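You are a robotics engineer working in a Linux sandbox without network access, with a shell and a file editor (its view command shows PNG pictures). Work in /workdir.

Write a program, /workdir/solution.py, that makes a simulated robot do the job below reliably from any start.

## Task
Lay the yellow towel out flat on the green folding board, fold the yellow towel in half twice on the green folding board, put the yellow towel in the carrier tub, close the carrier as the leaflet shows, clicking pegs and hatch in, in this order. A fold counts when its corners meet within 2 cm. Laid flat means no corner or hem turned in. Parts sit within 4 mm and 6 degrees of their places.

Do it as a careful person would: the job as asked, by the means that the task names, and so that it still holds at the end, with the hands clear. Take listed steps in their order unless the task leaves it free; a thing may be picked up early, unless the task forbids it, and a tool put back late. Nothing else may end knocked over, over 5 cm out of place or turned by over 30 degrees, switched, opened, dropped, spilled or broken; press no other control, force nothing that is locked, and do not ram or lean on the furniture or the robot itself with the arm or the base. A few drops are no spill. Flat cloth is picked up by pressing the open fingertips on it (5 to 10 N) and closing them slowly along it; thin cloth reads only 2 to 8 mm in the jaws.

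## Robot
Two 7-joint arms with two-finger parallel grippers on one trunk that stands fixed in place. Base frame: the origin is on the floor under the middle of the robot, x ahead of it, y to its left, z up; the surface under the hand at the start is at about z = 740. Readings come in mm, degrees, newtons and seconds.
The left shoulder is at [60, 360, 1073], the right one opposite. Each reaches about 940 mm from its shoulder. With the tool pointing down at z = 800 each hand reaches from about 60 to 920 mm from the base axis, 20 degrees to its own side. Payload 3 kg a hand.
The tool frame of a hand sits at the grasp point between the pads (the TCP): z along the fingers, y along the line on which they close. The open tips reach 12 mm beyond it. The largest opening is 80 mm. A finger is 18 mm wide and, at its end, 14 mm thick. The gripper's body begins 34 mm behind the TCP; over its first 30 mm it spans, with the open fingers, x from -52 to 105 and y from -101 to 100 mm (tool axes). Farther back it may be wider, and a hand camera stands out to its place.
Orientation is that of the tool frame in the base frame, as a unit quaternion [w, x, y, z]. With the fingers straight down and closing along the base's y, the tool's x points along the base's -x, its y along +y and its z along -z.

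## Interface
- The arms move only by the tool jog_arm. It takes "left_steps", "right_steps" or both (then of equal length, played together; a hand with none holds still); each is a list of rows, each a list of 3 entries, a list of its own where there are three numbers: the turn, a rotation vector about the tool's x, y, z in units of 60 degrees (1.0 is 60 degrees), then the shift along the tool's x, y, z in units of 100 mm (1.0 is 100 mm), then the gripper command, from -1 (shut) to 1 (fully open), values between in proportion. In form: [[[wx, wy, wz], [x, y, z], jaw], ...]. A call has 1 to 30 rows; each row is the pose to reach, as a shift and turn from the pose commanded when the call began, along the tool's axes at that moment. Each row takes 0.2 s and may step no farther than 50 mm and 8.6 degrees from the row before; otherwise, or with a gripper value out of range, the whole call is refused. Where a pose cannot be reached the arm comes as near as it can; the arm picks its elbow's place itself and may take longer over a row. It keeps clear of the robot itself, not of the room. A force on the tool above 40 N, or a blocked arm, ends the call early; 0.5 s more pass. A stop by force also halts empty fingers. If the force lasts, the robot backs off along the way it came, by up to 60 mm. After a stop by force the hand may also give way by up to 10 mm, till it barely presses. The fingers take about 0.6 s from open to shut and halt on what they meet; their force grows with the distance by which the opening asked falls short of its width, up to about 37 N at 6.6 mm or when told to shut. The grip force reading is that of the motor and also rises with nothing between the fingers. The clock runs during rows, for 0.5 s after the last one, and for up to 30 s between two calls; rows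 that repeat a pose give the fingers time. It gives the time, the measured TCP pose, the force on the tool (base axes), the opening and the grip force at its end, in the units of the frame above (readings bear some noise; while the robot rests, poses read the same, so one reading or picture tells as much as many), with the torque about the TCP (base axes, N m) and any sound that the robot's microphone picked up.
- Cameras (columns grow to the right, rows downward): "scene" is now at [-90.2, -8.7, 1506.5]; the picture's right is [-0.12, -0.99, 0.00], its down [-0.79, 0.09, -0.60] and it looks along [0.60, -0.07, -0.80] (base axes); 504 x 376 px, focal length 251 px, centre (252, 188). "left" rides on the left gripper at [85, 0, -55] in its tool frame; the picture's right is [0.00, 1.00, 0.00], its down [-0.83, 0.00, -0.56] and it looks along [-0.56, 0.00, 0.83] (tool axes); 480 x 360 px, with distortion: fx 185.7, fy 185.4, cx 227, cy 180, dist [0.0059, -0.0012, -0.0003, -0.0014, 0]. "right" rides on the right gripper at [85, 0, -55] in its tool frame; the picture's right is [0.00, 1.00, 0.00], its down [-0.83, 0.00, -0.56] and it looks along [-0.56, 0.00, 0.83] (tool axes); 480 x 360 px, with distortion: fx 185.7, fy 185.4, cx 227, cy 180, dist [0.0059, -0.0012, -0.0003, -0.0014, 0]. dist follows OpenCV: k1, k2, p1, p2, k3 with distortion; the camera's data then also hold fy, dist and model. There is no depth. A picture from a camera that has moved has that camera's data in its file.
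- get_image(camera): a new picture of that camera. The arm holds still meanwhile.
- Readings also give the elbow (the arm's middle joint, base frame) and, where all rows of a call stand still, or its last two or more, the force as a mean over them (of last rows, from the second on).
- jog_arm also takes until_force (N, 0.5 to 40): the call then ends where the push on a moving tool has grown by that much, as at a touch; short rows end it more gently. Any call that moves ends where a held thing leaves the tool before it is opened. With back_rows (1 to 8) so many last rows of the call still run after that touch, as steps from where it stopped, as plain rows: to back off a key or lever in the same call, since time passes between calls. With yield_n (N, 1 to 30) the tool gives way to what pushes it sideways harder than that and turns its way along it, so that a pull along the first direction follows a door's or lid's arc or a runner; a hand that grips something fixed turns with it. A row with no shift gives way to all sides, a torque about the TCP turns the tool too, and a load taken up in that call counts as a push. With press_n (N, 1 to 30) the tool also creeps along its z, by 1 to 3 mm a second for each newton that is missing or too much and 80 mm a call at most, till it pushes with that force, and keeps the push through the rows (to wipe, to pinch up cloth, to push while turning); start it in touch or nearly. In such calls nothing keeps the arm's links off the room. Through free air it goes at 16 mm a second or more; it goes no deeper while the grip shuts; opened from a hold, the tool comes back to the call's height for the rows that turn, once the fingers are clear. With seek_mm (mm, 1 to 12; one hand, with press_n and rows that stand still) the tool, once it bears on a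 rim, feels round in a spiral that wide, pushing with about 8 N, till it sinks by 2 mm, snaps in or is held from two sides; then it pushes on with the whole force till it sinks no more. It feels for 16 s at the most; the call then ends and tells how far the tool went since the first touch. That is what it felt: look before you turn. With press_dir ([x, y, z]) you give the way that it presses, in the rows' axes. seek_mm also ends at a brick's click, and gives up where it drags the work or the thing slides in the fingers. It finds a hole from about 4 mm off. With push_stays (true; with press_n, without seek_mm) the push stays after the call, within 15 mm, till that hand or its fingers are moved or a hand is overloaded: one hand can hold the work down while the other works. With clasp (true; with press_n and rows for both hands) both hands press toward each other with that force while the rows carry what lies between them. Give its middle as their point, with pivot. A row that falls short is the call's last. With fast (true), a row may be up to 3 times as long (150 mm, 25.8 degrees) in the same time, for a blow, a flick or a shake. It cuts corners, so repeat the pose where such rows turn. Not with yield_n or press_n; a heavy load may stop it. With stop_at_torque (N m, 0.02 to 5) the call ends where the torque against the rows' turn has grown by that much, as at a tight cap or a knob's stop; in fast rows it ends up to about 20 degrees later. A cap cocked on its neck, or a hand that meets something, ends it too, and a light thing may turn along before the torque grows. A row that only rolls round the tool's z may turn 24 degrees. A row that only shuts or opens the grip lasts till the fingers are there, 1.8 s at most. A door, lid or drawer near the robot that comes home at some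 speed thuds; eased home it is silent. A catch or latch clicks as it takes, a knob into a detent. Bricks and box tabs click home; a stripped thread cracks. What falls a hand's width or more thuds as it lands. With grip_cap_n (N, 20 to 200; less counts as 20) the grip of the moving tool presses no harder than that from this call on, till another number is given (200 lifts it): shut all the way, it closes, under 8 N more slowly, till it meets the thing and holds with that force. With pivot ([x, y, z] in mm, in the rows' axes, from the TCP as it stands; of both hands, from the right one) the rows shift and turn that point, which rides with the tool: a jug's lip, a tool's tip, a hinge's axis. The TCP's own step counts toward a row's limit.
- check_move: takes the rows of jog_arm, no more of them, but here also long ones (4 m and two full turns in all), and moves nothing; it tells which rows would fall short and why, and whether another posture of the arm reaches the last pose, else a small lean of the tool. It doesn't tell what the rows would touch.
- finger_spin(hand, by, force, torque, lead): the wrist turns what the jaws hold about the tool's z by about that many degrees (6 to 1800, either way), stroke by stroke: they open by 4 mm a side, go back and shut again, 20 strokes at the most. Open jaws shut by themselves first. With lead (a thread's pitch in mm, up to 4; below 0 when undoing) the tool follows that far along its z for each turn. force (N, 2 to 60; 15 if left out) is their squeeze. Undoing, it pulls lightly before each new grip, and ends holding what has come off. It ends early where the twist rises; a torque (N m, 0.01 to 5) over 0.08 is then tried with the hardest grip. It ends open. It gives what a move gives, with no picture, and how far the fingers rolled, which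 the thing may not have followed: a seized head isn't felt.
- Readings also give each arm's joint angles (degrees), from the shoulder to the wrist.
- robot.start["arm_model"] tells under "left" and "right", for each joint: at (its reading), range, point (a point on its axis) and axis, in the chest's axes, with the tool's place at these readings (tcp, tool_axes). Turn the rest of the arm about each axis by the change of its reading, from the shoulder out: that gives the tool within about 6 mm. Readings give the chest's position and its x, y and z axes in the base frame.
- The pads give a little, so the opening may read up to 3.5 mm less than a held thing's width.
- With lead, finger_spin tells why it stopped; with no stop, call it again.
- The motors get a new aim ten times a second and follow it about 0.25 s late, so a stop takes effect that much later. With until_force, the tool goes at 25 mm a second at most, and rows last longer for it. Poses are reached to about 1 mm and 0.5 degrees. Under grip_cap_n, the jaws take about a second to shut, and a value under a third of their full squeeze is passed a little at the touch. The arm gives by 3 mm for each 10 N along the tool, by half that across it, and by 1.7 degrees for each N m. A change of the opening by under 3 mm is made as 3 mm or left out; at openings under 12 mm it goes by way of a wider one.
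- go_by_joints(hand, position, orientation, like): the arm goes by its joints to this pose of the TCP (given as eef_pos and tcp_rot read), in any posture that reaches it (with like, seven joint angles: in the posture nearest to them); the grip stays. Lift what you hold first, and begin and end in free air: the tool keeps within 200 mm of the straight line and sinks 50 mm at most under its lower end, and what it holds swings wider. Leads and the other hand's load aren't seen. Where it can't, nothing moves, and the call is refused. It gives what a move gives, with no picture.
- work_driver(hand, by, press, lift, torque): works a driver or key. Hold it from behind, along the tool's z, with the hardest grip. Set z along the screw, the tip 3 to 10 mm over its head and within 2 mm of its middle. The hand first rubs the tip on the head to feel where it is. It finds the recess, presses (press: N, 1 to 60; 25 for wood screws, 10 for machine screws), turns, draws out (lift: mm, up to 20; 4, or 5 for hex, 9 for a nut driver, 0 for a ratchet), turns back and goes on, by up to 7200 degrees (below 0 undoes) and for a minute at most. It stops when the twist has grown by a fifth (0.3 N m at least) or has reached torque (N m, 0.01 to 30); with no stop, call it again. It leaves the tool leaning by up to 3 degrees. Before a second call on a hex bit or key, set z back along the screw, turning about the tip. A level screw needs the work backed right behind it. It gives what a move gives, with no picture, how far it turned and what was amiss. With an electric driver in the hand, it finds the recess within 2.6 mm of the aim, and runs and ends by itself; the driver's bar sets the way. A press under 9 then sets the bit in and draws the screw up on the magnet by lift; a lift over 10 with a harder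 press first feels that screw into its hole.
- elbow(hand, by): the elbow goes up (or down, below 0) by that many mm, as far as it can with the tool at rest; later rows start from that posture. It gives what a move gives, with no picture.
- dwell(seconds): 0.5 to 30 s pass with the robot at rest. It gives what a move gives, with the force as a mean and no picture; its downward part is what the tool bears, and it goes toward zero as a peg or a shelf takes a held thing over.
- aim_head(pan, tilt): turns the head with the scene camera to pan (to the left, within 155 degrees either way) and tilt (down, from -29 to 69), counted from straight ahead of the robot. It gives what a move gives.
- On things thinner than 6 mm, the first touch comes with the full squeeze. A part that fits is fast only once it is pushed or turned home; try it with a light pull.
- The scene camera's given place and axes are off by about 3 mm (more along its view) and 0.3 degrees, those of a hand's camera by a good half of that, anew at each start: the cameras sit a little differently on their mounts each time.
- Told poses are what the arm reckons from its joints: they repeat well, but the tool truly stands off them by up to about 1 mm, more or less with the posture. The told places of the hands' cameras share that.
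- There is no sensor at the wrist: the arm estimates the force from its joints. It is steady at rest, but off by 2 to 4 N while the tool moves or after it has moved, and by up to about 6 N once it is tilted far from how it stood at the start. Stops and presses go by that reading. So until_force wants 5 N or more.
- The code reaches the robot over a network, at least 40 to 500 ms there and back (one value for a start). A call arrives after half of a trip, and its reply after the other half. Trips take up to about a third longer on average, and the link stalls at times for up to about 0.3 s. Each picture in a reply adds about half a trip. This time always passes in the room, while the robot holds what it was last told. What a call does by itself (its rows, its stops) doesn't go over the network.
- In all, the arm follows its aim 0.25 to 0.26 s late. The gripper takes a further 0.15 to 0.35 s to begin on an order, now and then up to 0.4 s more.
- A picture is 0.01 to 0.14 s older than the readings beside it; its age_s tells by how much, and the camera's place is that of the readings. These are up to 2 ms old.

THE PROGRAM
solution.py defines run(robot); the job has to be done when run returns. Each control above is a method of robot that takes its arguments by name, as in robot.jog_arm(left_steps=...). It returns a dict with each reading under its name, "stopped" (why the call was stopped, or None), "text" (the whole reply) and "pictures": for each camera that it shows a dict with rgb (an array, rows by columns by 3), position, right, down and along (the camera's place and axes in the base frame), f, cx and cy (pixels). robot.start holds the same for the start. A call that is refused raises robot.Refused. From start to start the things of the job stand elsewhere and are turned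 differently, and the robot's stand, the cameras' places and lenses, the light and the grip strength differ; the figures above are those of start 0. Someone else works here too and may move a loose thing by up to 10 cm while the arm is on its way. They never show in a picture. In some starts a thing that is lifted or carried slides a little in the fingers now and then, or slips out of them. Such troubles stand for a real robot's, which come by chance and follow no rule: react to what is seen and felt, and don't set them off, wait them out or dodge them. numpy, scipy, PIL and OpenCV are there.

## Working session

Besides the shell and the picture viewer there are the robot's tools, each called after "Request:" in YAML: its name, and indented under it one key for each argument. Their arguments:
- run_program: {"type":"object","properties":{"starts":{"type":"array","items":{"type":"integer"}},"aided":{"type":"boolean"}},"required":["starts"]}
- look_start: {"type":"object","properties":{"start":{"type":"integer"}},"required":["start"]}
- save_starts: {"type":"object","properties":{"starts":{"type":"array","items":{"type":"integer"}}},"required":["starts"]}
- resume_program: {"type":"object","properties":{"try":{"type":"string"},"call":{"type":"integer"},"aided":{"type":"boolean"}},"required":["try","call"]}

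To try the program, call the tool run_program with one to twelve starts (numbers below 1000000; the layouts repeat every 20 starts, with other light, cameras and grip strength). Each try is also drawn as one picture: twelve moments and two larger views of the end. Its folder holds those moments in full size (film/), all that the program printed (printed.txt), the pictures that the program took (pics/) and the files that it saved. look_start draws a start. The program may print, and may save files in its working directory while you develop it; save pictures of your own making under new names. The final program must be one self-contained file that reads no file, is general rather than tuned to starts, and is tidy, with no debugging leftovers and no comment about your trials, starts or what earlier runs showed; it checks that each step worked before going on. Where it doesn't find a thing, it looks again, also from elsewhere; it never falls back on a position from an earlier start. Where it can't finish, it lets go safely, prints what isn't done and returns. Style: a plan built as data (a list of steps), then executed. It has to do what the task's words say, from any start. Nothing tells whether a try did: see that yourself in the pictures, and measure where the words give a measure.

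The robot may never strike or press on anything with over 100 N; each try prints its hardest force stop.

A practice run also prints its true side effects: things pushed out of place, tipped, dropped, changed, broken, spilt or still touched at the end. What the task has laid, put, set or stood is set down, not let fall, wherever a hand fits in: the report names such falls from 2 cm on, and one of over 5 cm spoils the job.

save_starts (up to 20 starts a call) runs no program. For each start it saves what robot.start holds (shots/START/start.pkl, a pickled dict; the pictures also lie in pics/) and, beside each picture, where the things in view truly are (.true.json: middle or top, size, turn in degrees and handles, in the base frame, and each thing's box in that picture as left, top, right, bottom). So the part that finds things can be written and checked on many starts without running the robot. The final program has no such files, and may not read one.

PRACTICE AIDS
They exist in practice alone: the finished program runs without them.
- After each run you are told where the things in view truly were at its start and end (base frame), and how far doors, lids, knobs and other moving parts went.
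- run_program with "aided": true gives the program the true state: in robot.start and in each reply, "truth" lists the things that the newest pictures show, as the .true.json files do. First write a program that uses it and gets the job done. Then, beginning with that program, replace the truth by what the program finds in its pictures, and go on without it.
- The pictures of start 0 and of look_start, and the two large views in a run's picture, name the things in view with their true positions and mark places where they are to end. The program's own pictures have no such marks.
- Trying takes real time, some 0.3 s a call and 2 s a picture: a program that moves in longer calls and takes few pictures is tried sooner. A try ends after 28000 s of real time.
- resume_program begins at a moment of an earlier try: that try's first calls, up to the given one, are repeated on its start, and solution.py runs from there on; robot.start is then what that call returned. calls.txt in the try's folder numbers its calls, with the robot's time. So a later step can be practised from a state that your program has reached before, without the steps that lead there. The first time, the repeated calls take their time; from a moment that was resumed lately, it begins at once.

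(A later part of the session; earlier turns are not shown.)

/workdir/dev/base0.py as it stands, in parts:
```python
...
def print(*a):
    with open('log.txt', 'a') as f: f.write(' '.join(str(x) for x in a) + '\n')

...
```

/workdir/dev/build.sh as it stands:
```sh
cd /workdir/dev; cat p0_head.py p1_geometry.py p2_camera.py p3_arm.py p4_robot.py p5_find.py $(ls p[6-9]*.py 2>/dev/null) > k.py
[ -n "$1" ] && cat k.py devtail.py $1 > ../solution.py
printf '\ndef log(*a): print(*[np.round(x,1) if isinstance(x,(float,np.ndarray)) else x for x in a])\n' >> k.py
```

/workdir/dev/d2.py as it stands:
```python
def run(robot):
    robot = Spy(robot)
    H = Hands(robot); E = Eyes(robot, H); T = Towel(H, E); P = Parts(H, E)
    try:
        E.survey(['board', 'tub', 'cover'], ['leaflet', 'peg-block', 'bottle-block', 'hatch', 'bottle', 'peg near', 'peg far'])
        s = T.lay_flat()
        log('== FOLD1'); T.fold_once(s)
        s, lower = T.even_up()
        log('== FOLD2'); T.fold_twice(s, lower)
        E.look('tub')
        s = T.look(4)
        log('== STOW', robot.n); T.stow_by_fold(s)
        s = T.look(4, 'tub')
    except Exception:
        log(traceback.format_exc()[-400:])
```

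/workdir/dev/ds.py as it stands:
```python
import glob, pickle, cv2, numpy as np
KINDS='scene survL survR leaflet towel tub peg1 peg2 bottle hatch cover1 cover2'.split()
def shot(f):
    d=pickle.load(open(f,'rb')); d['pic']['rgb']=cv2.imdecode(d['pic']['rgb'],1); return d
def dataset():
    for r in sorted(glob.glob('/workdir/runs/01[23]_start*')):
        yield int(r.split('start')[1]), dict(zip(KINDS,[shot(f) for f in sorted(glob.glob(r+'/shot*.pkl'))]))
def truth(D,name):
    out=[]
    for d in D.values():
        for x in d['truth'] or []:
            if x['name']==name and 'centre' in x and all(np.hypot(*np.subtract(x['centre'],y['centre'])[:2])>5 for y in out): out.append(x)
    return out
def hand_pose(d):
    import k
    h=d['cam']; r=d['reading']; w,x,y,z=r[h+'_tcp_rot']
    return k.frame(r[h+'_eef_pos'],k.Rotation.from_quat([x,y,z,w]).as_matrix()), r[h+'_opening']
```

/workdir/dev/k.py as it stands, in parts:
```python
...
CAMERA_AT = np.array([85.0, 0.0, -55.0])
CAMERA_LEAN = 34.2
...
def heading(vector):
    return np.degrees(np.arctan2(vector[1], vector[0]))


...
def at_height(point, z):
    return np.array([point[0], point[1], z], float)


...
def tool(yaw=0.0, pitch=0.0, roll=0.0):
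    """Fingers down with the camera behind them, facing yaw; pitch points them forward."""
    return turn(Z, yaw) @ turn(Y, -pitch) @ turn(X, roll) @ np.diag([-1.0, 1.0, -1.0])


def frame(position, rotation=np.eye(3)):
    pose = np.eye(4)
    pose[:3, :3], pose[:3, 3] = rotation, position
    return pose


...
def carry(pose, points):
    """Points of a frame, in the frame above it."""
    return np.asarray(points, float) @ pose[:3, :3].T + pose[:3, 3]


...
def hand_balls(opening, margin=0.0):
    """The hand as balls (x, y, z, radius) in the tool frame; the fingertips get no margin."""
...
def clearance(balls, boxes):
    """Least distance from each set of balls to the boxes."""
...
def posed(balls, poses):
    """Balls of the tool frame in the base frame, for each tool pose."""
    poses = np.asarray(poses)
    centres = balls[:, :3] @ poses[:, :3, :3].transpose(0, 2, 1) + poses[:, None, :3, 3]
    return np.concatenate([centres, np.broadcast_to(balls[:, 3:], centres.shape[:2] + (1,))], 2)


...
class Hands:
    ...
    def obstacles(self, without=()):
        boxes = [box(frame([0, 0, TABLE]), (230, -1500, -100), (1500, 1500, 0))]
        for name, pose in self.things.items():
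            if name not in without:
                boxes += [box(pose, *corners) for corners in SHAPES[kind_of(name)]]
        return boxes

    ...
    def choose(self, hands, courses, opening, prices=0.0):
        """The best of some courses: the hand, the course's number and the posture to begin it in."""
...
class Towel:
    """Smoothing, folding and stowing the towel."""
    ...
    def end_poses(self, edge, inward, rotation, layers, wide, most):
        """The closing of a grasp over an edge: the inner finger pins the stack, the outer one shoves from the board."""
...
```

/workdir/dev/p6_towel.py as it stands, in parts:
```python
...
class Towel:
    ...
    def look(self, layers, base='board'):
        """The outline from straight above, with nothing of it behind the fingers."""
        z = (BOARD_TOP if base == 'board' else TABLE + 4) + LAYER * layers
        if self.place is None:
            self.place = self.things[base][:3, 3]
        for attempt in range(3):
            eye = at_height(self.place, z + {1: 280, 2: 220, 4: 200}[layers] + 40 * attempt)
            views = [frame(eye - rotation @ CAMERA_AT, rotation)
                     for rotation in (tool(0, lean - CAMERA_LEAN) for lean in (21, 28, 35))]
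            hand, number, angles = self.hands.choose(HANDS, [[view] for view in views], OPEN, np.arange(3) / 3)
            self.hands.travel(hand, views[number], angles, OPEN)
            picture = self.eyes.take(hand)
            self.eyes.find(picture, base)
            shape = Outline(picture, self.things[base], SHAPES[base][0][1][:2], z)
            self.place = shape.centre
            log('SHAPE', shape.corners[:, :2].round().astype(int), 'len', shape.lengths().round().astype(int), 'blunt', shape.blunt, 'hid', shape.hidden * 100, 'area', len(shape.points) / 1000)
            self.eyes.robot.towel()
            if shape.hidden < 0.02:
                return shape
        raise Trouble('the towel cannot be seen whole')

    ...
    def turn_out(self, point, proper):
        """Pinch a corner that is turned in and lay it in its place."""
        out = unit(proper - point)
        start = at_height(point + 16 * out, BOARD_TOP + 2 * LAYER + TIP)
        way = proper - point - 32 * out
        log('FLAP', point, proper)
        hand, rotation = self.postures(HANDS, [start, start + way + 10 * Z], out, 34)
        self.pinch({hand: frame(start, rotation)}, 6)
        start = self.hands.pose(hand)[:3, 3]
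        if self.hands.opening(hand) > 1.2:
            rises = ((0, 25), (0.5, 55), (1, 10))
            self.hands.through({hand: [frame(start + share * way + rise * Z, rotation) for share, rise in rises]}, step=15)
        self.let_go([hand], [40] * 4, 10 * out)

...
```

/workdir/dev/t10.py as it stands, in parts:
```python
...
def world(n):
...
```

```bash
cd /workdir; cat dev/p7_parts.py; grep SHAPE runs/016_*/log.txt | cut -c1-220
```

```text
# ---------------------------------------------------------------- handling the rigid parts

Grip = collections.namedtuple('Grip', 'pose width opening fits price')
Reach = collections.namedtuple('Reach', 'cost pose angles')
Move = collections.namedtuple('Move', 'cost hand grip take put goal')
NOWHERE = Reach(np.inf, None, None)

# Each part's place: the thing it goes into, its pose there, and how deep it sinks in.
HOMES = {
    'cover': ('tub', frame([0, 0, SEAT]), 9.0),
    'peg near': ('cover', frame([-146, 0, 17]), 18.0),
    'peg far': ('cover', frame([146, 0, 17]), 18.0),
    'hatch': ('cover', frame([-80, 0, PLATE + 11]), 8.5),
    'bottle': ('cover', frame([85, 0, PLATE + 32]), 11.0),
}


def grips(kind):
    """The ways to hold a part, as the tool in the part's frame; those for tight spots have a price."""
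    if kind == 'cover':
        return [Grip(frame([0, 0, 102], tool(yaw, lean)), 14, 40, True, 0)
                for yaw in (-90, 90) for lean in (0, -15, 15, -30, 30)]
    leans = {'peg': (12, 20, 60, 75, 90, 105, 120, 135), 'hatch': (0, 15, 30),
             'bottle': (0, 20, 40, 55, 65, 75, 90, 105, 120)}[kind]
    width, ways = 2 * RADII[kind], []
    for lean in sorted({sign * lean for lean in leans for sign in (-1, 1)}):
        cosine, sine = abs(np.cos(np.radians(lean))), abs(np.sin(np.radians(lean)))
        end_on = abs(lean) <= 30
        along = 15 if kind == 'bottle' else (TIP * cosine + 9 * sine - 6.5) * end_on
        rise = max(TIP * sine + 9 * cosine + 1.5 - RADII[kind], 0) * (kind != 'hatch')
        shifts = (0, -15, -34) if kind == 'bottle' and abs(lean) > 50 else (0,)
        for shift, more in itertools.product(shifts, (0,) if end_on else (0, 3, 6.5)):
            if rise + more < 7:
                pose = frame([-np.sign(lean) * (rise + more), 0, along + shift], tool(0, lean))
                ways += [Grip(pose, width, width + slack, kind != 'peg' or end_on, more / 6 - shift / 100 + price)
                         for slack, price in ((20, 0), (9, 0.5))]
    for side in (-90, 90):
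        if kind == 'bottle':
            ways.append(Grip(frame([17, 0, -5.5], turn(X, side) @ tool(0, -90)), 75, OPEN, False, 3))
        if kind == 'peg':
            for skew, middle, width, price in ((0, -9, 35, 0.3), (20, -8, 35, 1), (-20, -8, 35, 1), (70, 0, 23, 1), (-70, 0, 23, 1)):
                ways += [Grip(frame([rise, 0, middle], turn(X, side + skew) @ tool(0, -90)), width, width + slack, False,
                              price + more) for rise in (3.5, 6) for slack, more in ((18, 0), (9, 0.5))]
    return ways


def outline_balls(kind):
    """A thing as points all over its boxes."""
    return np.vstack([lattice(*(np.linspace(a, b, int((b - a) / 40) + 2) for a, b in zip(low, high)), [0])
                      for low, high in SHAPES[kind]])


def hover(pose):
    """Where the hand waits and looks before it takes something."""
    return shifted(backed(pose, 42), 28 * Z)


class Parts:
    """Taking, re-gripping and fitting the cover, the pegs, the hatch and the bottle."""

    def __init__(self, hands, eyes):
        self.hands, self.eyes, self.things = hands, eyes, hands.things
        self.held = None

    def home(self, name):
        base, pose, _ = HOMES[name]
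        return self.things[base] @ pose

    def rests(self, name):
        """Free places where a part can be set down to be gripped anew."""
        kind, board, cover = kind_of(name), self.things['board'], self.things['cover']
        if kind == 'cover':
            places = [board @ level(0, y, 16, yaw) for y in (40, -20) for yaw in range(0, 360, 45)]
        elif kind == 'hatch':
            places = [board @ frame([x, y, 16 + 19.5]) for x, y in ((0, 40), (0, -60))]
        else:
            places = [board @ lying(0, 20, 16 + RADII[kind], yaw) for yaw in range(0, 360, 30)]
        if kind == 'peg':
            places += [cover @ lying(x, side * 79, PLATE + 10, -90 * side) for x in (-37.5, 37.5, 100) for side in (-1, 1)]
        room = clearance(posed(outline_balls(kind), places), self.hands.obstacles([name, 'board', 'cover'])[1:])
        return [place for place, free in zip(places, room) if free > 15]

    def reaches(self, name, places, ways):
        """The best way to each grip at each place, by hand, place and grip."""
        hands, best = self.hands, collections.defaultdict(lambda: NOWHERE)
        groups = collections.defaultdict(list)
        spins = np.array([level(0, 0, 0, spin) for spin in ([0] if name == 'cover' else range(0, 360, 9))])
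        for (where, place), (how, grip) in itertools.product(enumerate(places), enumerate(ways)):
            poses = place @ spins[::1 if abs(place[2, 2]) < 0.7 else 2] @ grip.pose
            usable = (np.abs(poses[:, 2, 1]) < (0.32 if where == 0 else 0.17)) & (poses[:, 2, 2] < 0.02)
            groups[grip.opening] += [(where, how, pose) for pose in poses[usable]]
        for opening, group in filter(lambda item: item[1], groups.items()):
            free = clearance(posed(hand_balls(opening, 2), [pose for _, _, pose in group]), hands.obstacles([name]))
            group = [entry for entry, room in zip(group, free) if room > 0.5]
            for hand in HANDS if group else ():
                courses = np.array([[hover(pose), pose] for _, _, pose in group])
                costs, angles = hands.rate(hand, courses, opening, [name])
                costs += 0.3 * (1 + courses[:, 1, 2, 2]) + 2 * np.abs(courses[:, 1, 2, 1])
                for (where, how, pose), cost, posture in zip(group, costs, angles):
                    if cost < best[hand, where, how].cost:
                        best[hand, where, how] = Reach(cost, pose, posture)
        return best

    def plan(self, name):
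        """The next move of a part: straight home if one grip serves both ends, else to a rest on the way."""
        ways = grips(kind_of(name))
        takes = self.reaches(name, [self.things[name]], ways)
        costs = [min(takes[hand, 0, how].cost for hand in HANDS) + grip.price for how, grip in enumerate(ways)]
        ways = [grip for how, grip in enumerate(ways) if not grip.price or how in np.argsort(costs)[:8]]
        places = [self.things[name], self.home(name), *self.rests(name)]
        best = self.reaches(name, places, ways)

        def move(start, end):
            moves = [Move(best[hand, start, how].cost + best[hand, end, how].cost + grip.price, hand, grip,
                          best[hand, start, how], best[hand, end, how], None if end == 1 else places[end])
                     for hand in HANDS for how, grip in enumerate(ways) if grip.fits or end != 1]
            return min(moves, key=lambda option: option.cost)

        direct = move(0, 1)
        chains = [(direct.cost, direct)]
        chains += [(move(0, rest).cost + move(rest, 1).cost + 1.5, move(0, rest)) for rest in range(2, len(places))]
        cost, first = min(chains, key=lambda chain: chain[0])
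        log('PLAN', name, 'direct', direct.cost, 'best', cost, first.hand, 'relay' if first.goal is not None else 'home', first.goal[:3, 3] if first.goal is not None else '', *([] if not np.isfinite(cost) else ['take z', first.take.pose[:3, 2] * 10, first.take.cost, 'put z', first.put.pose[:3, 2] * 10, first.put.cost, 'w', first.grip.width, first.grip.opening, first.grip.pose[:3, 3]]))
        if not np.isfinite(cost):
            raise Trouble(f'there is no way to take the {name} to its place')
        return first

    def check_hold(self):
        name, hand, grip = self.held
        if not grip.width - 5 < self.hands.opening(hand) < grip.width + 3:
            raise Trouble(f'the {name} is not in the jaws as it should be')

    def take(self, name, move):
        hands, hand, before = self.hands, move.hand, self.things[name]
        hands.travel(hand, hover(move.take.pose), move.take.angles, OPEN)
        if not self.eyes.find(self.eyes.take(hand), name):
            raise Trouble(f'the {name} is no longer where it was')
        goal = self.things[name] @ np.linalg.inv(before) @ move.take.pose
        log('CORR', name, goal[:3, 3] - move.take.pose[:3, 3], angle_between(goal, move.take.pose), LASTSCORE[0] * 100)
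        if span(goal[:3, 3], move.take.pose[:3, 3]) > 14 or angle_between(goal, move.take.pose) > 14:
            raise Trouble(f'the {name} has moved')
        hands.move(hand, hover(goal), hold=2, opening=move.grip.opening)
        hands.move(hand, blend(hover(goal), goal, 0.6), step=15)
        hands.move(hand, goal, step=5, until_force=10)
        hands.jaws([hand], 0)
        self.held = name, hand, move.grip
        self.check_hold()
        balls = outline_balls(kind_of(name))
        hands.load[hand] = posed(balls, [np.linalg.inv(move.grip.pose)])[0]
        del self.things[name]
        hands.move(hand, shifted(goal, 12 * Z), shifted(goal, 45 * Z), step=8)
        self.check_hold()

    def carry_to(self, reach, height):
        """Bring what is held to that height above a tool pose."""
        hand, above = self.held[1], shifted(reach.pose, height * Z)
        self.hands.travel(hand, above, self.hands.arms[hand].refine(above[None], reach.angles[None])[0][0])
        self.check_hold()

    def let_go(self):
        name, hand, grip = self.held
        hands, pose = self.hands, self.hands.pose(hand)
        hands.jaws([hand], grip.width + 4, grip.opening)
        self.held, hands.load[hand] = None, np.empty((0, 4))
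        hands.move(hand, blend(pose, hover(pose), 0.4), hover(pose), step=12)

    def set_down(self, reach, place):
        name, hand, _ = self.held
        self.carry_to(reach, 40)
        self.hands.move(hand, shifted(reach.pose, 12 * Z), step=15)
        self.hands.through({hand: [shifted(reach.pose, -0.5 * Z)]}, step=2.5, until_force=7)
        self.things[name] = place
        self.let_go()

    def lack(self, hand, goal):
        """How far the hand still is above a pose."""
        return self.hands.pose(hand)[2, 3] - goal[2, 3]

    def push(self, hand, force, rows=8, **options):
        down = (-Z @ self.hands.pose(hand)[:3, :3]).tolist()
        self.hands.jaws([hand], *[0] * rows, press_n=force, press_dir=down, **options)

    def sink(self, reach):
        """Lower what is held into its place, feeling for the way if it lands on the rim."""
        name, hand, _ = self.held
        depth = HOMES[name][2]
        lead = 17 * (name == 'bottle')
        self.carry_to(reach, depth + lead + 22)
        self.eyes.take(hand)
        self.hands.move(hand, shifted(reach.pose, (depth + lead + 8) * Z), step=10)
        self.hands.through({hand: [shifted(reach.pose, -1 * Z)]}, step=2, until_force=7)
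        log('LACK', self.lack(hand, reach.pose))
        if self.lack(hand, reach.pose) > depth - 3.5:
            self.push(hand, 12, 2, seek_mm=7)
            log('LACK seek', self.lack(hand, reach.pose))
        if self.lack(hand, reach.pose) > depth - 3.5:
            raise Trouble(f'the {name} does not go in')
        if name.startswith(('peg', 'hatch')):
            self.push(hand, 30, 12)
            log('LACK push', self.lack(hand, reach.pose))
        self.eyes.take(hand)
        self.things[name] = self.home(name)
        self.let_go()

    def fit(self, name):
        for _ in range(4):
            self.eyes.look(name)
            move = self.plan(name)
            if move.goal is None and name == 'cover':
                self.eyes.look('tub', [move.hand])
                move = self.plan(name)
            self.take(name, move)
            if move.goal is None:
                return self.sink(move.put)
            self.set_down(move.put, move.goal)
        raise Trouble(f'the {name} never came to lie so that it could be fitted')
runs/016_start0/log.txt:SHAPE [[315,79],[321,-131],[595,-119],[564,172]] len [210,275,293,265] blunt [2.8,1.1,1.4,1.2] hid 7.6 area 71.3
runs/016_start0/log.txt:SHAPE [[319,79],[322,-131],[586,-121],[570,172]] len [210,265,293,267] blunt [2.9,1.1,1.5,1.3] hid 16.0 area 70.3
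runs/016_start0/log.txt:SHAPE [[316,76],[322,-132],[585,-122],[570,171]] len [208,263,293,270] blunt [2.9,1.1,1.6,1.4] hid 2.0 area 71.4
runs/016_start0/log.txt:SHAPE [[333,90],[331,-130],[590,-122],[567,171]] len [220,259,294,248] blunt [3.1,1.1,1.4,1.5] hid 21.3 area 68.2
runs/016_start0/log.txt:SHAPE [[331,87],[328,-131],[589,-121],[567,171]] len [218,261,293,251] blunt [3.1,1.1,1.4,1.5] hid 21.0 area 68.5
runs/016_start0/log.txt:SHAPE [[318,79],[322,-130],[581,-123],[570,172]] len [210,260,295,268] blunt [2.9,1.1,1.7,1.3] hid 9.2 area 71.4
runs/016_start1/log.txt:SHAPE [[418,9],[416,-201],[683,-204],[665,99]] len [210,267,303,263] blunt [2.5,1.1,1.4,1.2] hid 20.4 area 69.8
runs/016_start1/log.txt:SHAPE [[418,9],[416,-201],[676,-206],[666,97]] len [210,260,303,262] blunt [2.5,1.1,1.5,1.2] hid 20.6 area 69.5
runs/016_start1/log.txt:SHAPE [[413,6],[414,-201],[674,-207],[665,97]] len [207,260,304,267] blunt [2.6,1.1,1.4,1.1] hid 1.6 area 71.1
runs/016_start1/log.txt:SHAPE [[419,112],[421,-202],[678,-204],[660,98]] len [314,257,303,241] blunt [1.,1.1,1.6,1.2] hid 28.4 area 75.7
runs/016_start1/log.txt:SHAPE [[416,112],[418,-202],[675,-208],[660,98]] len [314,256,305,244] blunt [1.,1.1,1.4,1.3] hid 28.3 area 76.3
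runs/016_start1/log.txt:SHAPE [[405,111],[415,-202],[674,-208],[660,98]] len [314,259,306,255] blunt [1.1,1.1,1.5,1.3] hid 2.4 area 79.4
runs/016_start2/log.txt:SHAPE [[476,159],[474,-62],[722,-66],[702,241]] len [221,248,308,241] blunt [3.3,1.1,1.,1.1] hid 22.1 area 65.8
runs/016_start2/log.txt:SHAPE [[464,152],[463,-63],[717,-63],[702,241]] len [215,254,304,253] blunt [2.9,1.,1.3,1.1] hid 21.5 area 68.0
runs/016_start2/log.txt:SHAPE [[451,145],[456,-62],[716,-62],[702,241]] len [207,260,304,268] blunt [2.9,1.,1.4,1.1] hid 3.2 area 71.0
runs/016_start3/log.txt:SHAPE [[366,-21],[371,-230],[652,-225],[615,75]] len [208,281,302,267] blunt [2.9,1.1,0.8,1.2] hid 1.4 area 71.5
runs/016_start3/log.txt:SHAPE [[383,88],[383,-231],[633,-223],[611,77]] len [319,251,300,228] blunt [1.,1.,1.6,1.2] hid 28.9 area 73.5
runs/016_start3/log.txt:SHAPE [[374,88],[375,-231],[641,-225],[611,77]] len [319,267,303,237] blunt [1.1,1.1,1.1,1.2] hid 28.2 area 76.3
runs/016_start3/log.txt:SHAPE [[356,88],[372,-231],[633,-222],[610,77]] len [319,262,299,255] blunt [1.2,1.1,1.5,1.2] hid 13.0 area 80.4
runs/016_start4/log.txt:SHAPE [[415,29],[412,-188],[674,-183],[650,118]] len [217,263,302,251] blunt [3.2,1.,1.5,1.2] hid 21.2 area 68.6
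runs/016_start4/log.txt:SHAPE [[409,25],[407,-188],[669,-186],[650,118]] len [213,262,304,258] blunt [3.,1.1,1.4,1.2] hid 20.9 area 69.4
runs/016_start4/log.txt:SHAPE [[400,19],[407,-188],[668,-185],[649,118]] len [207,261,304,268] blunt [2.7,1.1,1.4,1.2] hid 0.0 area 71.2
runs/016_start4/log.txt:SHAPE [[407,133],[408,-188],[669,-186],[640,123]] len [321,262,310,233] blunt [1.1,1.1,1.5,1.2] hid 28.7 area 76.5
runs/016_start4/log.txt:SHAPE [[402,134],[408,-187],[667,-185],[639,123]] len [321,259,309,238] blunt [1.,1.1,1.6,1.3] hid 22.3 area 77.5
runs/016_start4/log.txt:SHAPE [[385,130],[407,-188],[666,-186],[639,122]] len [319,259,310,255] blunt [1.3,1.1,1.5,1.2] hid 2.1 area 80.4
runs/016_start5/log.txt:SHAPE [[480,188],[478,-29],[737,-26],[716,275]] len [217,259,301,251] blunt [3.1,1.1,1.4,1.1] hid 21.2 area 68.0
runs/016_start5/log.txt:SHAPE [[476,185],[474,-30],[731,-29],[716,275]] len [214,257,305,256] blunt [2.9,1.,1.4,1.1] hid 21.0 area 68.6
runs/016_start5/log.txt:SHAPE [[465,178],[469,-29],[729,-31],[716,274]] len [207,259,305,268] blunt [2.8,1.1,1.4,1.2] hid 5.0 area 71.1
```

```bash
cd /workdir; cat dev/sv.py; python3 dev/sv.py 3 1.2 016_start2:i-3,i-2,i-1
```

```text
#!/usr/bin/env python3
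"""sv.py cols scale run:shot ... -> v/a.png; hand pictures flipped"""
import sys, glob; sys.path.insert(0,'/workdir/dev')
import cv2, numpy as np, ds, vt
ims=[]
for a in sys.argv[3:]:
    r,ns=a.split(':')
    d=glob.glob(f'/workdir/runs/{r}')[0]; fs=sorted(glob.glob(d+'/shot*.pkl'))
    for n in ns.split(','):
        f=fs[int(n[1:])] if n[0]=='i' else f'{d}/shot{int(n):03d}.pkl'
        s=ds.shot(f); im=s['pic']['rgb']
        if s['cam']!='scene': im=im[::-1,::-1]
        im=cv2.resize(np.ascontiguousarray(im),None,fx=float(sys.argv[2]),fy=float(sys.argv[2]),interpolation=cv2.INTER_CUBIC)
        cv2.putText(im,f[-7:-4],(4,16),0,0.55,(255,0,0),2); ims.append(im)
vt.save('a',ims,int(sys.argv[1]))
```

View /workdir/v/a.png

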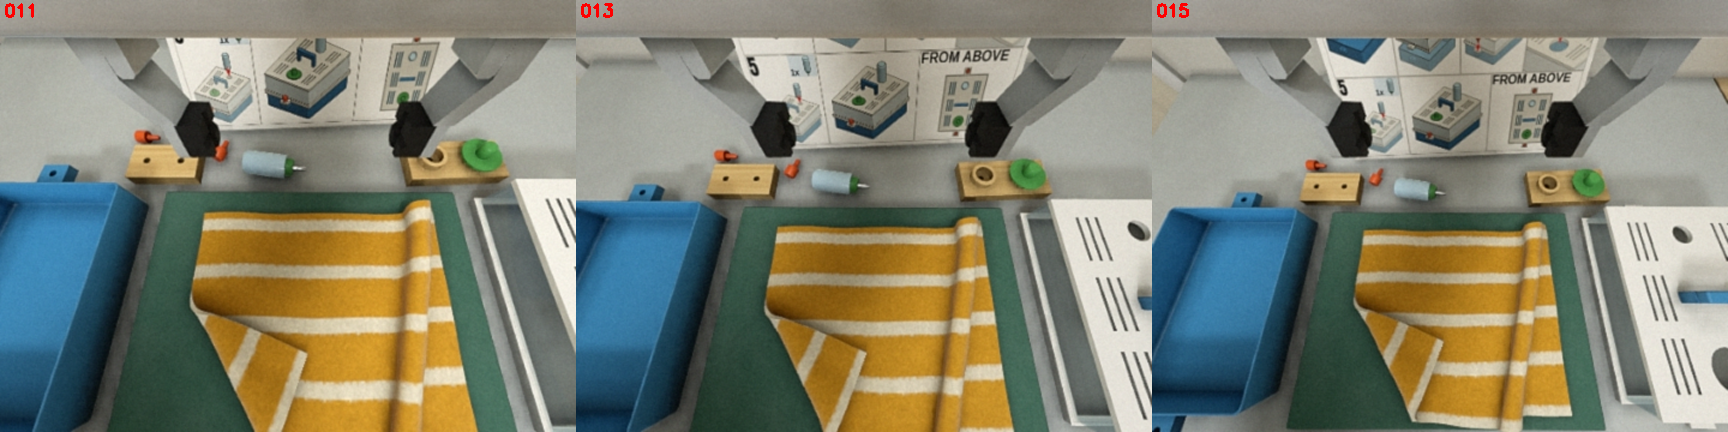

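```bash
cd /workdir/dev; python3 - <<'E'
s=open('p6_towel.py').read()
old=s[s.index("            eye = at_height(self.place, z + {1: 280"):s.index("            hand, number, angles = self.hands.choose(HANDS, [[view]")]
new='''            height = {1: 290, 2: 220, 4: 200}[layers] + 40 * attempt
            views = []
            for lean in (16, 23, 30):
                rotation = tool(0, lean - CAMERA_LEAN)
                eye = at_height(self.place, z + height) - 1.3 * height * np.tan(np.radians(lean - 14)) * X
                views.append(frame(eye - rotation @ CAMERA_AT, rotation))
'''
s=s.replace(old,new)
s=s.replace("way = proper - point - 32 * out","way = proper - point - 37 * out")
open('p6_towel.py','w').write(s)
E
sh build.sh d2.py; cat lg.sh; cat t16.py
```

```text
#!/bin/bash
# lg.sh RUN [pattern]: the non-motion lines of the logs
for d in /workdir/runs/$1*; do echo "== $(basename $d)"; grep -v -e '^#' $d/log.txt | grep -v -e "${2:-^THING}" | cut -c1-${3:-220}; done
import sys; sys.path.insert(0,'/workdir/dev')
import vt, numpy as np, cv2, k
from t15 import shots, tr
def view(p,d,z,w,h,res,c=None):
    t=tr(d,'yellow towel','own_corners'); C=np.array(t['own_corners'],float)
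    c=t['centre'] if c is None else c
    u=np.arange(-w,w,res); v=np.arange(-h,h,res)
    g=np.dstack([c[0]-v[:,None]+0*u,c[1]-u+0*v[:,None],np.full((len(v),len(u)),z)])
    px=p.project(g).astype(np.float32); im=cv2.remap(p.rgb.clip(0,255).astype(np.uint8),px[...,0],px[...,1],cv2.INTER_CUBIC)
    for q,col in zip(p.on_level(p.project(C),z),((255,0,0),(0,0,255),(0,255,255),(255,0,255))):
        cv2.circle(im,(int((c[1]-q[1]+w)/res),int((c[0]-q[0]+h)/res)),3,col,-1)
    return im
if __name__=='__main__':
    ims=[]
    for a in sys.argv[2:]:
        r,ns=a.split(':'); S=shots(r)
        for n in ns.split(','):
            _,p,d=S[int(n[1:])] if n[0]=='i' else [s for s in S if s[0]==int(n)][0]
            t=tr(d,'yellow towel','own_corners'); C=np.array(t['own_corners']); big=k.span(C[0],C[1])>80
            ims.append(view(p,d,C[:,2].mean(),200 if big else 125,150 if k.span(C[1],C[2])>80 else 90 if big else 125,0.5 if big else 0.6))
    vt.save('a',ims,int(sys.argv[1]))
```

Request:
run_program:
  starts: [0,1,2,3]
  aided: true

```text
start 0: the program ran to its end; ended at 224 s after 110 calls; force stops 0; side effects: none; picture: runs/017_start0/film.png
truly, at the start (base frame, mm): yellow towel middle [444.0, 5.0, 764.0], its own corners [[580.0, -128.0, 759.0], [565.0, 176.0, 759.0], [404.0, 37.0, 764.0], [322.0, -129.0, 759.0]], 77% lying open; green folding board top [422.0, -27.0, 756.0], turned 90.0 degrees; carrier tub top [448.0, 328.0, 744.0], turned -90.0 degrees; carrier cover middle [465.0, -421.0, 795.0], turned 179.0 degrees; drinking bottle middle [643.0, 28.0, 757.0], turned 43.0 degrees; cover peg middle [653.0, 325.0, 750.0], turned 34.0 degrees; cover peg middle [649.0, 112.0, 750.0], turned 96.0 degrees; feeding hatch middle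 [657.0, -285.0, 776.0], turned 102.0 degrees; peg block middle [635.0, 213.0, 751.0], turned -90.0 degrees; carrier tub middle [448.0, 328.0, 771.0], turned -90.0 degrees; bottle block middle [650.0, -253.0, 757.0], turned -78.0 degrees; leaflet middle [813.0, 35.0, 873.0], turned -90.0 degrees; green folding board middle [422.0, -27.0, 748.0], turned -90.0 degrees
truly, at the end (base frame, mm): yellow towel middle [404.0, 82.0, 768.0], its own corners [[340.0, 165.0, 778.0], [346.0, 160.0, 759.0], [348.0, 168.0, 766.0], [341.0, 171.0, 772.0]], 27% lying open; green folding board top [422.0, -27.0, 756.0], turned 90.0 degrees; carrier tub top [448.0, 328.0, 744.0], turned -90.0 degrees; carrier cover middle [465.0, -421.0, 795.0], turned 179.0 degrees; drinking bottle middle [643.0, 28.0, 757.0], turned 43.0 degrees; cover peg middle [653.0, 325.0, 750.0], turned 34.0 degrees; cover peg middle [649.0, 112.0, 750.0], turned 96.0 degrees; feeding hatch middle [657.0, -285.0, 776.0], turned 102.0 degrees; green folding board middle [422.0, -27.0, 748.0], turned -90.0 degrees; peg block middle [635.0, 213.0, 751.0], turned -90.0 degrees; carrier tub middle [448.0, 328.0, 771.0], turned -90.0 degrees; leaflet middle [813.0, 35.0, 873.0], turned -90.0 degrees; bottle block middle [650.0, -253.0, 757.0], turned -78.0 degrees

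start 1: the program ran to its end; ended at 225 s after 115 calls; force stops 0; side effects: none; picture: runs/017_start1/film.png
truly, at the start (base frame, mm): yellow towel middle [541.0, -67.0, 764.0], its own corners [[672.0, -204.0, 759.0], [666.0, 101.0, 759.0], [501.0, -34.0, 764.0], [415.0, -198.0, 759.0]], 77% lying open; green folding board top [533.0, -50.0, 756.0], turned 90.0 degrees; carrier tub top [548.0, 278.0, 744.0], turned -90.0 degrees; carrier cover middle [488.0, -441.0, 795.0], turned -1.0 degrees; drinking bottle middle [801.0, -411.0, 757.0], turned 103.0 degrees; cover peg middle [838.0, 141.0, 750.0], turned 162.0 degrees; cover peg middle [725.0, -134.0, 750.0], turned 121.0 degrees; feeding hatch middle [745.0, -279.0, 776.0], turned 97.0 degrees; carrier tub middle [548.0, 278.0, 771.0], turned -90.0 degrees; peg block middle [735.0, 163.0, 751.0], turned -90.0 degrees; green folding board middle [533.0, -50.0, 748.0], turned -90.0 degrees; bottle block middle [741.0, -246.0, 757.0], turned -83.0 degrees
truly, at the end (base frame, mm): yellow towel middle [524.0, 61.0, 768.0], its own corners [[466.0, 149.0, 777.0], [469.0, 142.0, 759.0], [472.0, 151.0, 765.0], [467.0, 152.0, 771.0]], 27% lying open; green folding board top [533.0, -50.0, 756.0], turned 90.0 degrees; carrier tub top [548.0, 278.0, 744.0], turned -90.0 degrees; carrier cover middle [488.0, -441.0, 795.0], turned -1.0 degrees; drinking bottle middle [801.0, -411.0, 757.0], turned 103.0 degrees; cover peg middle [838.0, 141.0, 750.0], turned 162.0 degrees; cover peg middle [725.0, -134.0, 750.0], turned 121.0 degrees; feeding hatch middle [745.0, -279.0, 776.0], turned 97.0 degrees; green folding board middle [533.0, -50.0, 748.0], turned -90.0 degrees; peg block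 middle [735.0, 163.0, 751.0], turned -90.0 degrees; carrier tub middle [548.0, 278.0, 771.0], turned -90.0 degrees; bottle block middle [741.0, -246.0, 757.0], turned -83.0 degrees; leaflet middle [912.0, -126.0, 873.0], turned -95.0 degrees

start 2: the program ran to its end; ended at 208 s after 106 calls; force stops 0; side effects: none; picture: runs/017_start2/film.png
truly, at the start (base frame, mm): yellow towel middle [579.0, 70.0, 764.0], its own corners [[714.0, -64.0, 759.0], [702.0, 240.0, 759.0], [539.0, 103.0, 764.0], [456.0, -63.0, 759.0]], 78% lying open; green folding board top [588.0, 98.0, 756.0], turned 90.0 degrees; carrier tub top [598.0, 428.0, 744.0], turned -90.0 degrees; carrier cover middle [598.0, -237.0, 795.0], turned -90.0 degrees; drinking bottle middle [780.0, 149.0, 757.0], turned 172.0 degrees; cover peg middle [837.0, 356.0, 750.0], turned -93.0 degrees; cover peg middle [813.0, 236.0, 750.0], turned -111.0 degrees; feeding hatch middle [791.0, -150.0, 776.0], turned 93.0 degrees; carrier tub middle [598.0, 428.0, 771.0], turned -90.0 degrees; green folding board middle [588.0, 98.0, 748.0], turned -90.0 degrees; bottle block middle [790.0, -117.0, 757.0], turned -87.0 degrees; peg block middle [785.0, 313.0, 751.0], turned -90.0 degrees
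truly, at the end (base frame, mm): yellow towel middle [577.0, 135.0, 762.0], its own corners [[522.0, -52.0, 760.0], [521.0, 307.0, 759.0], [525.0, 312.0, 777.0], [515.0, -39.0, 765.0]], 51% lying open; green folding board top [588.0, 98.0, 756.0], turned 90.0 degrees; carrier tub top [598.0, 428.0, 744.0], turned -90.0 degrees; carrier cover middle [598.0, -237.0, 795.0], turned -90.0 degrees; drinking bottle middle [780.0, 149.0, 757.0], turned 172.0 degrees; cover peg middle [813.0, 236.0, 750.0], turned -111.0 degrees; feeding hatch middle [791.0, -150.0, 776.0], turned 93.0 degrees; green folding board middle [588.0, 98.0, 748.0], turned -90.0 degrees; peg block middle [785.0, 313.0, 751.0], turned -90.0 degrees; carrier tub middle [598.0, 428.0, 771.0], turned -90.0 degrees; bottle block middle [790.0, -117.0, 757.0], turned -87.0 degrees; leaflet middle [962.0, 82.0, 873.0], turned -87.0 degrees

start 3: the program ran to its end; ended at 310 s after 127 calls; force stops 0; side effects: none; picture: runs/017_start3/film.png
truly, at the start (base frame, mm): yellow towel middle [494.0, -95.0, 764.0], its own corners [[630.0, -228.0, 758.0], [615.0, 76.0, 759.0], [454.0, -63.0, 764.0], [372.0, -229.0, 759.0]], 77% lying open; green folding board top [470.0, -97.0, 756.0], turned 89.0 degrees; carrier tub top [498.0, 228.0, 744.0], turned -90.0 degrees; carrier cover middle [474.0, -508.0, 795.0], turned -167.0 degrees; drinking bottle middle [687.0, -255.0, 790.0], turned -97.0 degrees; cover peg middle [694.0, 270.0, 750.0], turned 6.0 degrees; cover peg middle [772.0, 200.0, 750.0], turned 0.0 degrees; feeding hatch middle [679.0, -325.0, 776.0], turned 83.0 degrees; bottle block middle [683.0, -293.0, 757.0], turned -97.0 degrees; green folding board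 middle [470.0, -97.0, 748.0], turned -91.0 degrees; carrier tub middle [498.0, 228.0, 771.0], turned -90.0 degrees; peg block middle [685.0, 113.0, 751.0], turned -90.0 degrees; leaflet middle [847.0, -102.0, 873.0], turned -87.0 degrees
truly, at the end (base frame, mm): yellow towel middle [459.0, -3.0, 768.0], its own corners [[401.0, 82.0, 779.0], [402.0, 76.0, 759.0], [404.0, 84.0, 767.0], [403.0, 89.0, 773.0]], 26% lying open; green folding board top [470.0, -97.0, 756.0], turned 89.0 degrees; carrier tub top [498.0, 228.0, 744.0], turned -90.0 degrees; carrier cover middle [474.0, -508.0, 795.0], turned -167.0 degrees; drinking bottle middle [687.0, -255.0, 790.0], turned -97.0 degrees; cover peg middle [694.0, 270.0, 750.0], turned 6.0 degrees; cover peg middle [772.0, 200.0, 750.0], turned 0.0 degrees; feeding hatch middle [679.0, -325.0, 776.0], turned 83.0 degrees; green folding board middle [470.0, -97.0, 748.0], turned -91.0 degrees; peg block middle [685.0, 113.0, 751.0], turned -90.0 degrees; carrier tub middle [498.0, 228.0, 771.0], turned -90.0 degrees; leaflet middle [847.0, -102.0, 873.0], turned -87.0 degrees; bottle block middle [683.0, -293.0, 757.0], turned -97.0 degrees
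```

```bash
cd /workdir; dev/lg.sh 017 '^SHAPE\|^LAYERS\|^   TRUE1' 150; grep SHAPE runs/017_start0/log.txt
```

```text
== 017_start0
FLAP [406.6,37.6,759.7] [309.6,179.5,759.7]
PULL 1 [-30.5,-42.6,0.]
CORNER 1 1 31.6
CORNER 2 2 11.0
== FOLD1
SHIFT 15
    | stopped in row 4 (left hand): the held thing left the tool; the commanded pose is now the measured one
    | stopped in row 4 (right hand): the held thing left the tool; the commanded pose is now the measured one
    | stopped in row 3 (left hand): the held thing left the tool; the commanded pose is now the measured one
   TRUE2 B [[347,159],[351,-198]] T-B [[20,1],[18,9]]
   TRUE2 B [[346,159],[350,-198]] T-B [[4,4],[-7,13]]
== FOLD2
   TRUE4 BL [346,160,759] TL [2,8,7] TR [-5,11,13] BR [-6,5,19] GAP 12.1
== STOW 110
CHOOSE left 0 inf
8, in take_edge
    hand, number, angles = self.hands.choose(hands, courses, 40, np.repeat(np.abs(leans), 2) / 5)
                           ~~~~~~~~~~~~~~~~~^^^^^^^^^^^^^^^^^^^^^^^^^^^^^^^^^^^^^^^^^^^^^^^^^^^^^
  File "solution.py", line 551, in choose
    raise Trouble(f'there is no room to work at {courses[0][0][:3, 3].round()}')
<run_path>.Trouble: there is no room to work at [404.  12. 827.]

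== 017_start1
FLAP [503.1,-36.1,759.7] [408.7,108.4,759.7]
PULL 1 [-18.4,-44.4,0.]
CORNER 1 1 23.0
== FOLD1
SHIFT 20
   TRUE2 B [[469,141],[460,-216]] T-B [[18,6],[18,10]]
   TRUE2 B [[468,141],[459,-216]] T-B [[6,11],[-9,16]]
   TRUE2 B [[468,141],[459,-216]] T-B [[4,12],[-6,16]]
== FOLD2
   TRUE4 BL [469,142,759] TL [3,9,6] TR [-2,10,12] BR [-3,7,18] GAP 10.2
== STOW 115
CHOOSE left 0 inf
8, in take_edge
    hand, number, angles = self.hands.choose(hands, courses, 40, np.repeat(np.abs(leans), 2) / 5)
                           ~~~~~~~~~~~~~~~~~^^^^^^^^^^^^^^^^^^^^^^^^^^^^^^^^^^^^^^^^^^^^^^^^^^^^^
  File "solution.py", line 551, in choose
    raise Trouble(f'there is no room to work at {courses[0][0][:3, 3].round()}')
<run_path>.Trouble: there is no room to work at [522.  -7. 827.]

== 017_start2
FLAP [538.2,100.9,759.7] [444.3,245.6,759.7]
PULL 1 [-30.5,-40.9,0.]
CORNER 1 1 27.7
CORNER 2 2 11.6
CORNER 3 3 12.1
== FOLD1
SHIFT 40
   TRUE2 B [[522,307],[522,-52]] T-B [[19,4],[-2,13]]
   TRUE2 B [[521,307],[522,-52]] T-B [[4,5],[-7,13]]
== FOLD2
CHOOSE left 0 inf
8, in take_edge
    hand, number, angles = self.hands.choose(hands, courses, 40, np.repeat(np.abs(leans), 2) / 5)
                           ~~~~~~~~~~~~~~~~~^^^^^^^^^^^^^^^^^^^^^^^^^^^^^^^^^^^^^^^^^^^^^^^^^^^^^
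  File "solution.py", line 551, in choose
    raise Trouble(f'there is no room to work at {courses[0][0][:3, 3].round()}')
<run_path>.Trouble: there is no room to work at [578. -28. 822.]

== 017_start3
FLAP [452.5,-65.3,759.7] [357.3,77.7,759.7]
PULL 1 [-37.4,-36.9,0.]
CORNER 1 1 26.1
CORNER 2 2 10.6
== FOLD1
SHIFT 5
   TRUE2 B [[402,75],[406,-282]] T-B [[18,2],[14,10]]
   TRUE2 B [[401,75],[405,-282]] T-B [[4,5],[-10,11]]
   TRUE2 B [[402,75],[405,-282]] T-B [[3,6],[-5,12]]
== FOLD2
   TRUE4 BL [402,76,759] TL [2,8,8] TR [1,13,14] BR [-1,6,20] GAP 13.0
== STOW 127
CHOOSE left 0 inf
8, in take_edge
    hand, number, angles = self.hands.choose(hands, courses, 40, np.repeat(np.abs(leans), 2) / 5)
                           ~~~~~~~~~~~~~~~~~^^^^^^^^^^^^^^^^^^^^^^^^^^^^^^^^^^^^^^^^^^^^^^^^^^^^^
  File "solution.py", line 551, in choose
    raise Trouble(f'there is no room to work at {courses[0][0][:3, 3].round()}')
<run_path>.Trouble: there is no room to work at [458. -73. 827.]

SHAPE [[316,79],[321,-131],[596,-118],[568,171]] len [210,275,290,268] blunt [2.9,1.1,1.4,1.3] hid 0.0 area 71.4
SHAPE [[303,182],[322,-131],[589,-119],[558,174]] len [314,267,294,255] blunt [1.2,1.1,1.6,1.3] hid 0.0 area 79.9
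SHAPE [[302,181],[303,-144],[553,-181],[558,173]] len [324,253,355,256] blunt [1.2,1.4,1.1,1.3] hid 0.0 area 87.9
SHAPE [[302,176],[306,-175],[553,-181],[558,173]] len [352,247,354,256] blunt [1.2,1.1,1.1,1.3] hid 0.0 area 89.6
SHAPE [[302,176],[304,-175],[561,-180],[556,172]] len [351,256,352,255] blunt [1.2,1.1,1.1,1.3] hid 0.0 area 89.8
SHAPE [[354,162],[350,-197],[483,-195],[480,174]] len [360,133,370,127] blunt [2.,1.1,0.9,1.] hid 0.0 area 47.3
SHAPE [[347,171],[345,-192],[469,-198],[474,172]] len [364,124,370,127] blunt [1.1,1.6,1.1,1.2] hid 0.0 area 46.0
SHAPE [[337,169],[340,-13],[470,-3],[471,170]] len [182,130,173,134] blunt [1.2,1.1,1.2,1.3] hid 0.0 area 23.4
```

```bash
cd /workdir/dev; cat t10.py; cat t15.py | head -30
```

```text
import pickle,json,time,sys
from k import *; from t7 import tpose
class R: pass
def world(n):
    r=R(); r.start=pickle.load(open(f'/workdir/shots/{n}/start.pkl','rb')); H=Hands(r); E=Eyes(r,H); T={}
    for c in ('scene','left','right'):
        t=json.load(open(f'/workdir/shots/{n}/pics/000_{c}.true.json')); t=t['things'] if isinstance(t,dict) else t
        for x in t:
            if 'centre' in x and all(span(x['centre'],y['centre'])>5 for y in T.get(x['name'],[])): T.setdefault(x['name'],[]).append(x)
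    for k,nm in (('tub','carrier tub'),('cover','carrier cover'),('board','green folding board'),('peg-block','peg block'),('bottle-block','bottle block')):
        if nm in T: t=T[nm][0]; H.things[k]=level(*t['centre'][:2],TABLE,wrap(t['yaw']+90*('block' not in k),360 if k=='cover' else 180))
    p=Picture(r.start['pictures']['scene'])
    if 'leaflet' in T: t=T['leaflet'][0]; H.things['leaflet']=level(*t['centre'][:2],TABLE,t['yaw']+90)@frame([-90,0,0],turn(Y,28-90))
    else:
        from ds import dataset
        for m,D in dataset():
            if m%20==n: H.things['leaflet']=find_leaflet(Picture(D['scene']['pic']))
    for k in ('peg-block','bottle-block'):
        if k not in H.things: E.find(p,k)
    H.things['hatch']=tpose('hatch',T['feeding hatch'][0]); H.things['bottle']=tpose('bottle',T['drinking bottle'][0])
    H.things['peg near'],H.things['peg far']=[tpose('peg',t) for t in T['cover peg']]
    return H,E,Parts(H,E)
if __name__=='__main__':
  import k; k.log=lambda *a:None
  for n in range(20):
    H,E,P=world(n); t=time.time(); print(n,'L' if 'leaflet' in H.things else '-',end=' ')
    for name in HOMES:
        for leg in range(4):
            try: m=P.plan(name)
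            except Trouble: print(name[:1]+name[4:5],'FAIL',end=' '); break
            print('%s%s%.1f/%.1f%s'%(m.hand[0].upper(),'>' if m.goal is not None else ':',m.take.cost,m.put.cost,'e'*(m.grip.width==35)+'n'*(m.grip.opening-m.grip.width<10)+('r%d'%np.degrees(abs(m.take.pose[2,1])) if abs(m.take.pose[2,1])>.05 else '')),end=' ')
            if m.goal is None: break
            H.things[name]=m.goal
        H.things[name]=P.home(name); print('|',end=' ')
    print('%.0fs'%(time.time()-t))
import ds, k, numpy as np, glob, sys
from k import *
np.set_printoptions(precision=0,suppress=True,linewidth=200)
def shots(run):
    white={};mount={h:[] for h in HANDS}; out=[]
    for f in sorted(glob.glob(glob.glob('/workdir/runs/'+run)[0]+'/shot*.pkl')):
        d=ds.shot(f); c=d['cam']; p=Picture(d['pic'],white.get(c),*(ds.hand_pose(d) if c in HANDS else ())); white[c]=p.white
        if c in HANDS:
            m=p.place_by_pads() if p.opening>79 else None
            if m is not None: mount[c].append(m)
            p.mask_hand()
            if mount[c]: p.position+=p.hand[:3,:3]@(np.median(mount[c],0)-CAMERA_AT)
        out.append((int(f[-7:-4]),p,d))
    return out
def tr(d,name,key='centre'):
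    return ([x for x in d['truth'] or [] if x['name']==name and key in x] or [None])[0]
if __name__=='__main__':
  for run in ('014_start0','014_start1','014_start2'):
    S=shots(run); b=[tr(d,'green folding board') for _,_,d in S]; b=[x for x in b if x][0]; B=level(*b['centre'][:2],740,b['yaw']+90)
    for n,p,d in S[3:24]:
        t=tr(d,'yellow towel','own_corners')
        if not t: continue
        C=np.array(t['own_corners'])[[2,3,0,1]]; two=span(C[0],C[3])<60
        if span(C[0],C[1])<80: continue
        o=Outline(p,B,(150,205),756+3.7*(1+two))
        if o.hidden>0.025: continue
        f=o.flap()
        if two: print(run,n,'lower',(o.lower_corners()-C[[3,2]])[:,:2].ravel(),'upper',(o.upper_corners()-C[[0,1]])[:,:2].ravel())
        else: print(run[4:],n,(o.corners-C)[:,:2].ravel(),(o.blunt*10).round(),f and (f[0]-C[0])[:2],len(o.points)//100,(o.ridge-o.centre)[:2])
```

```bash
cd /workdir/dev; cat > t19.py <<'E'
from t10 import *
import k; k.log=lambda *a:None
for n in range(20):
    H,E,P=world(n); T=Towel(H,E); b=H.things['board']; out=[]
    for shift in (-10,0,10,20,25,30,40,50):
        rows=T.end_poses(carry(b,[-22,shift-178,0]),b[:3,1],tool(heading(b[:,0])),2,60,13)
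        out.append(clearance(posed(hand_balls(40),[p for p,_ in rows]),H.obstacles(['board'])[1:]).min())
    print(n,np.round(b[:2,3]),'cover',np.round(H.things['cover'][:2,3]),round(heading(H.things['cover'][:,0])),'tub',H.things['tub'][:2,3].round(),np.round(out).astype(int))
E
python3 t19.py
```

```text
0 [422. -27.] cover [ 465. -421.] -91 tub [448. 328.] [-5 -1  8 18 23 28 38 48]
1 [533. -50.] cover [ 488. -441.] 89 tub [548. 278.] [-7 -1  7 16 21 26 36 46]
2 [588.  98.] cover [ 598. -237.] 0 tub [598. 428.] [-21 -18 -13  -4  -2   1  10  20]
3 [470. -97.] cover [ 474. -508.] -77 tub [498. 228.] [ 7 16 26 35 40 45 55 64]
4 [525. -53.] cover [ 505. -450.] -168 tub [548. 278.] [15 25 34 44 49 54 64 74]
5 [588.  98.] cover [ 614. -295.] 94 tub [598. 428.] [-4  1 10 20 25 30 40 50]
6 [ 538. -102.] cover [ 553. -537.] -86 tub [548. 228.] [31 41 51 61 66 70 77 85]
7 [526.  98.] cover [ 616. -346.] 7 tub [548. 428.] [ 80  90 100 110 115 120 130 140]
8 [438.  98.] cover [ 437. -243.] -1 tub [448. 428.] [-19 -16  -7  -2   2   6  16  25]
9 [434. -47.] cover [ 445. -463.] 2 tub [448. 278.] [ 42  52  62  72  77  82  92 102]
10 [481. -53.] cover [ 502. -449.] -84 tub [498. 278.] [-3  4 13 23 28 33 43 52]
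11 [488.  -2.] cover [ 498. -337.] 0 tub [498. 328.] [-21 -18 -13  -4  -2   1  10  20]
12 [569.  47.] cover [ 594. -311.] 2 tub [598. 378.] [-9 -2  5 14 19 24 34 44]
13 [433.   7.] cover [ 435. -386.] -95 tub [448. 328.] [-8 -2  5 15 20 24 34 44]
14 [538.  98.] cover [ 537. -267.] -4 tub [548. 428.] [-5 -1  8 17 22 27 37 47]
15 [ 438. -102.] cover [ 430. -466.] 0 tub [448. 228.] [-4  1 10 19 24 29 39 49]
16 [ 482. -107.] cover [ 493. -453.] -1 tub [498. 228.] [-17 -12  -4   2   6  11  21  31]
17 [419.   1.] cover [ 430. -334.] -1 tub [448. 328.] [-22 -18 -14  -4  -3   0   9  19]
18 [478.  46.] cover [ 498. -287.] 0 tub [498. 378.] [-22 -18 -15  -5  -3  -1   8  18]
19 [529. -61.] cover [ 536. -394.] -2 tub [548. 278.] [-23 -19 -16  -6  -3  -1   7  17]
```

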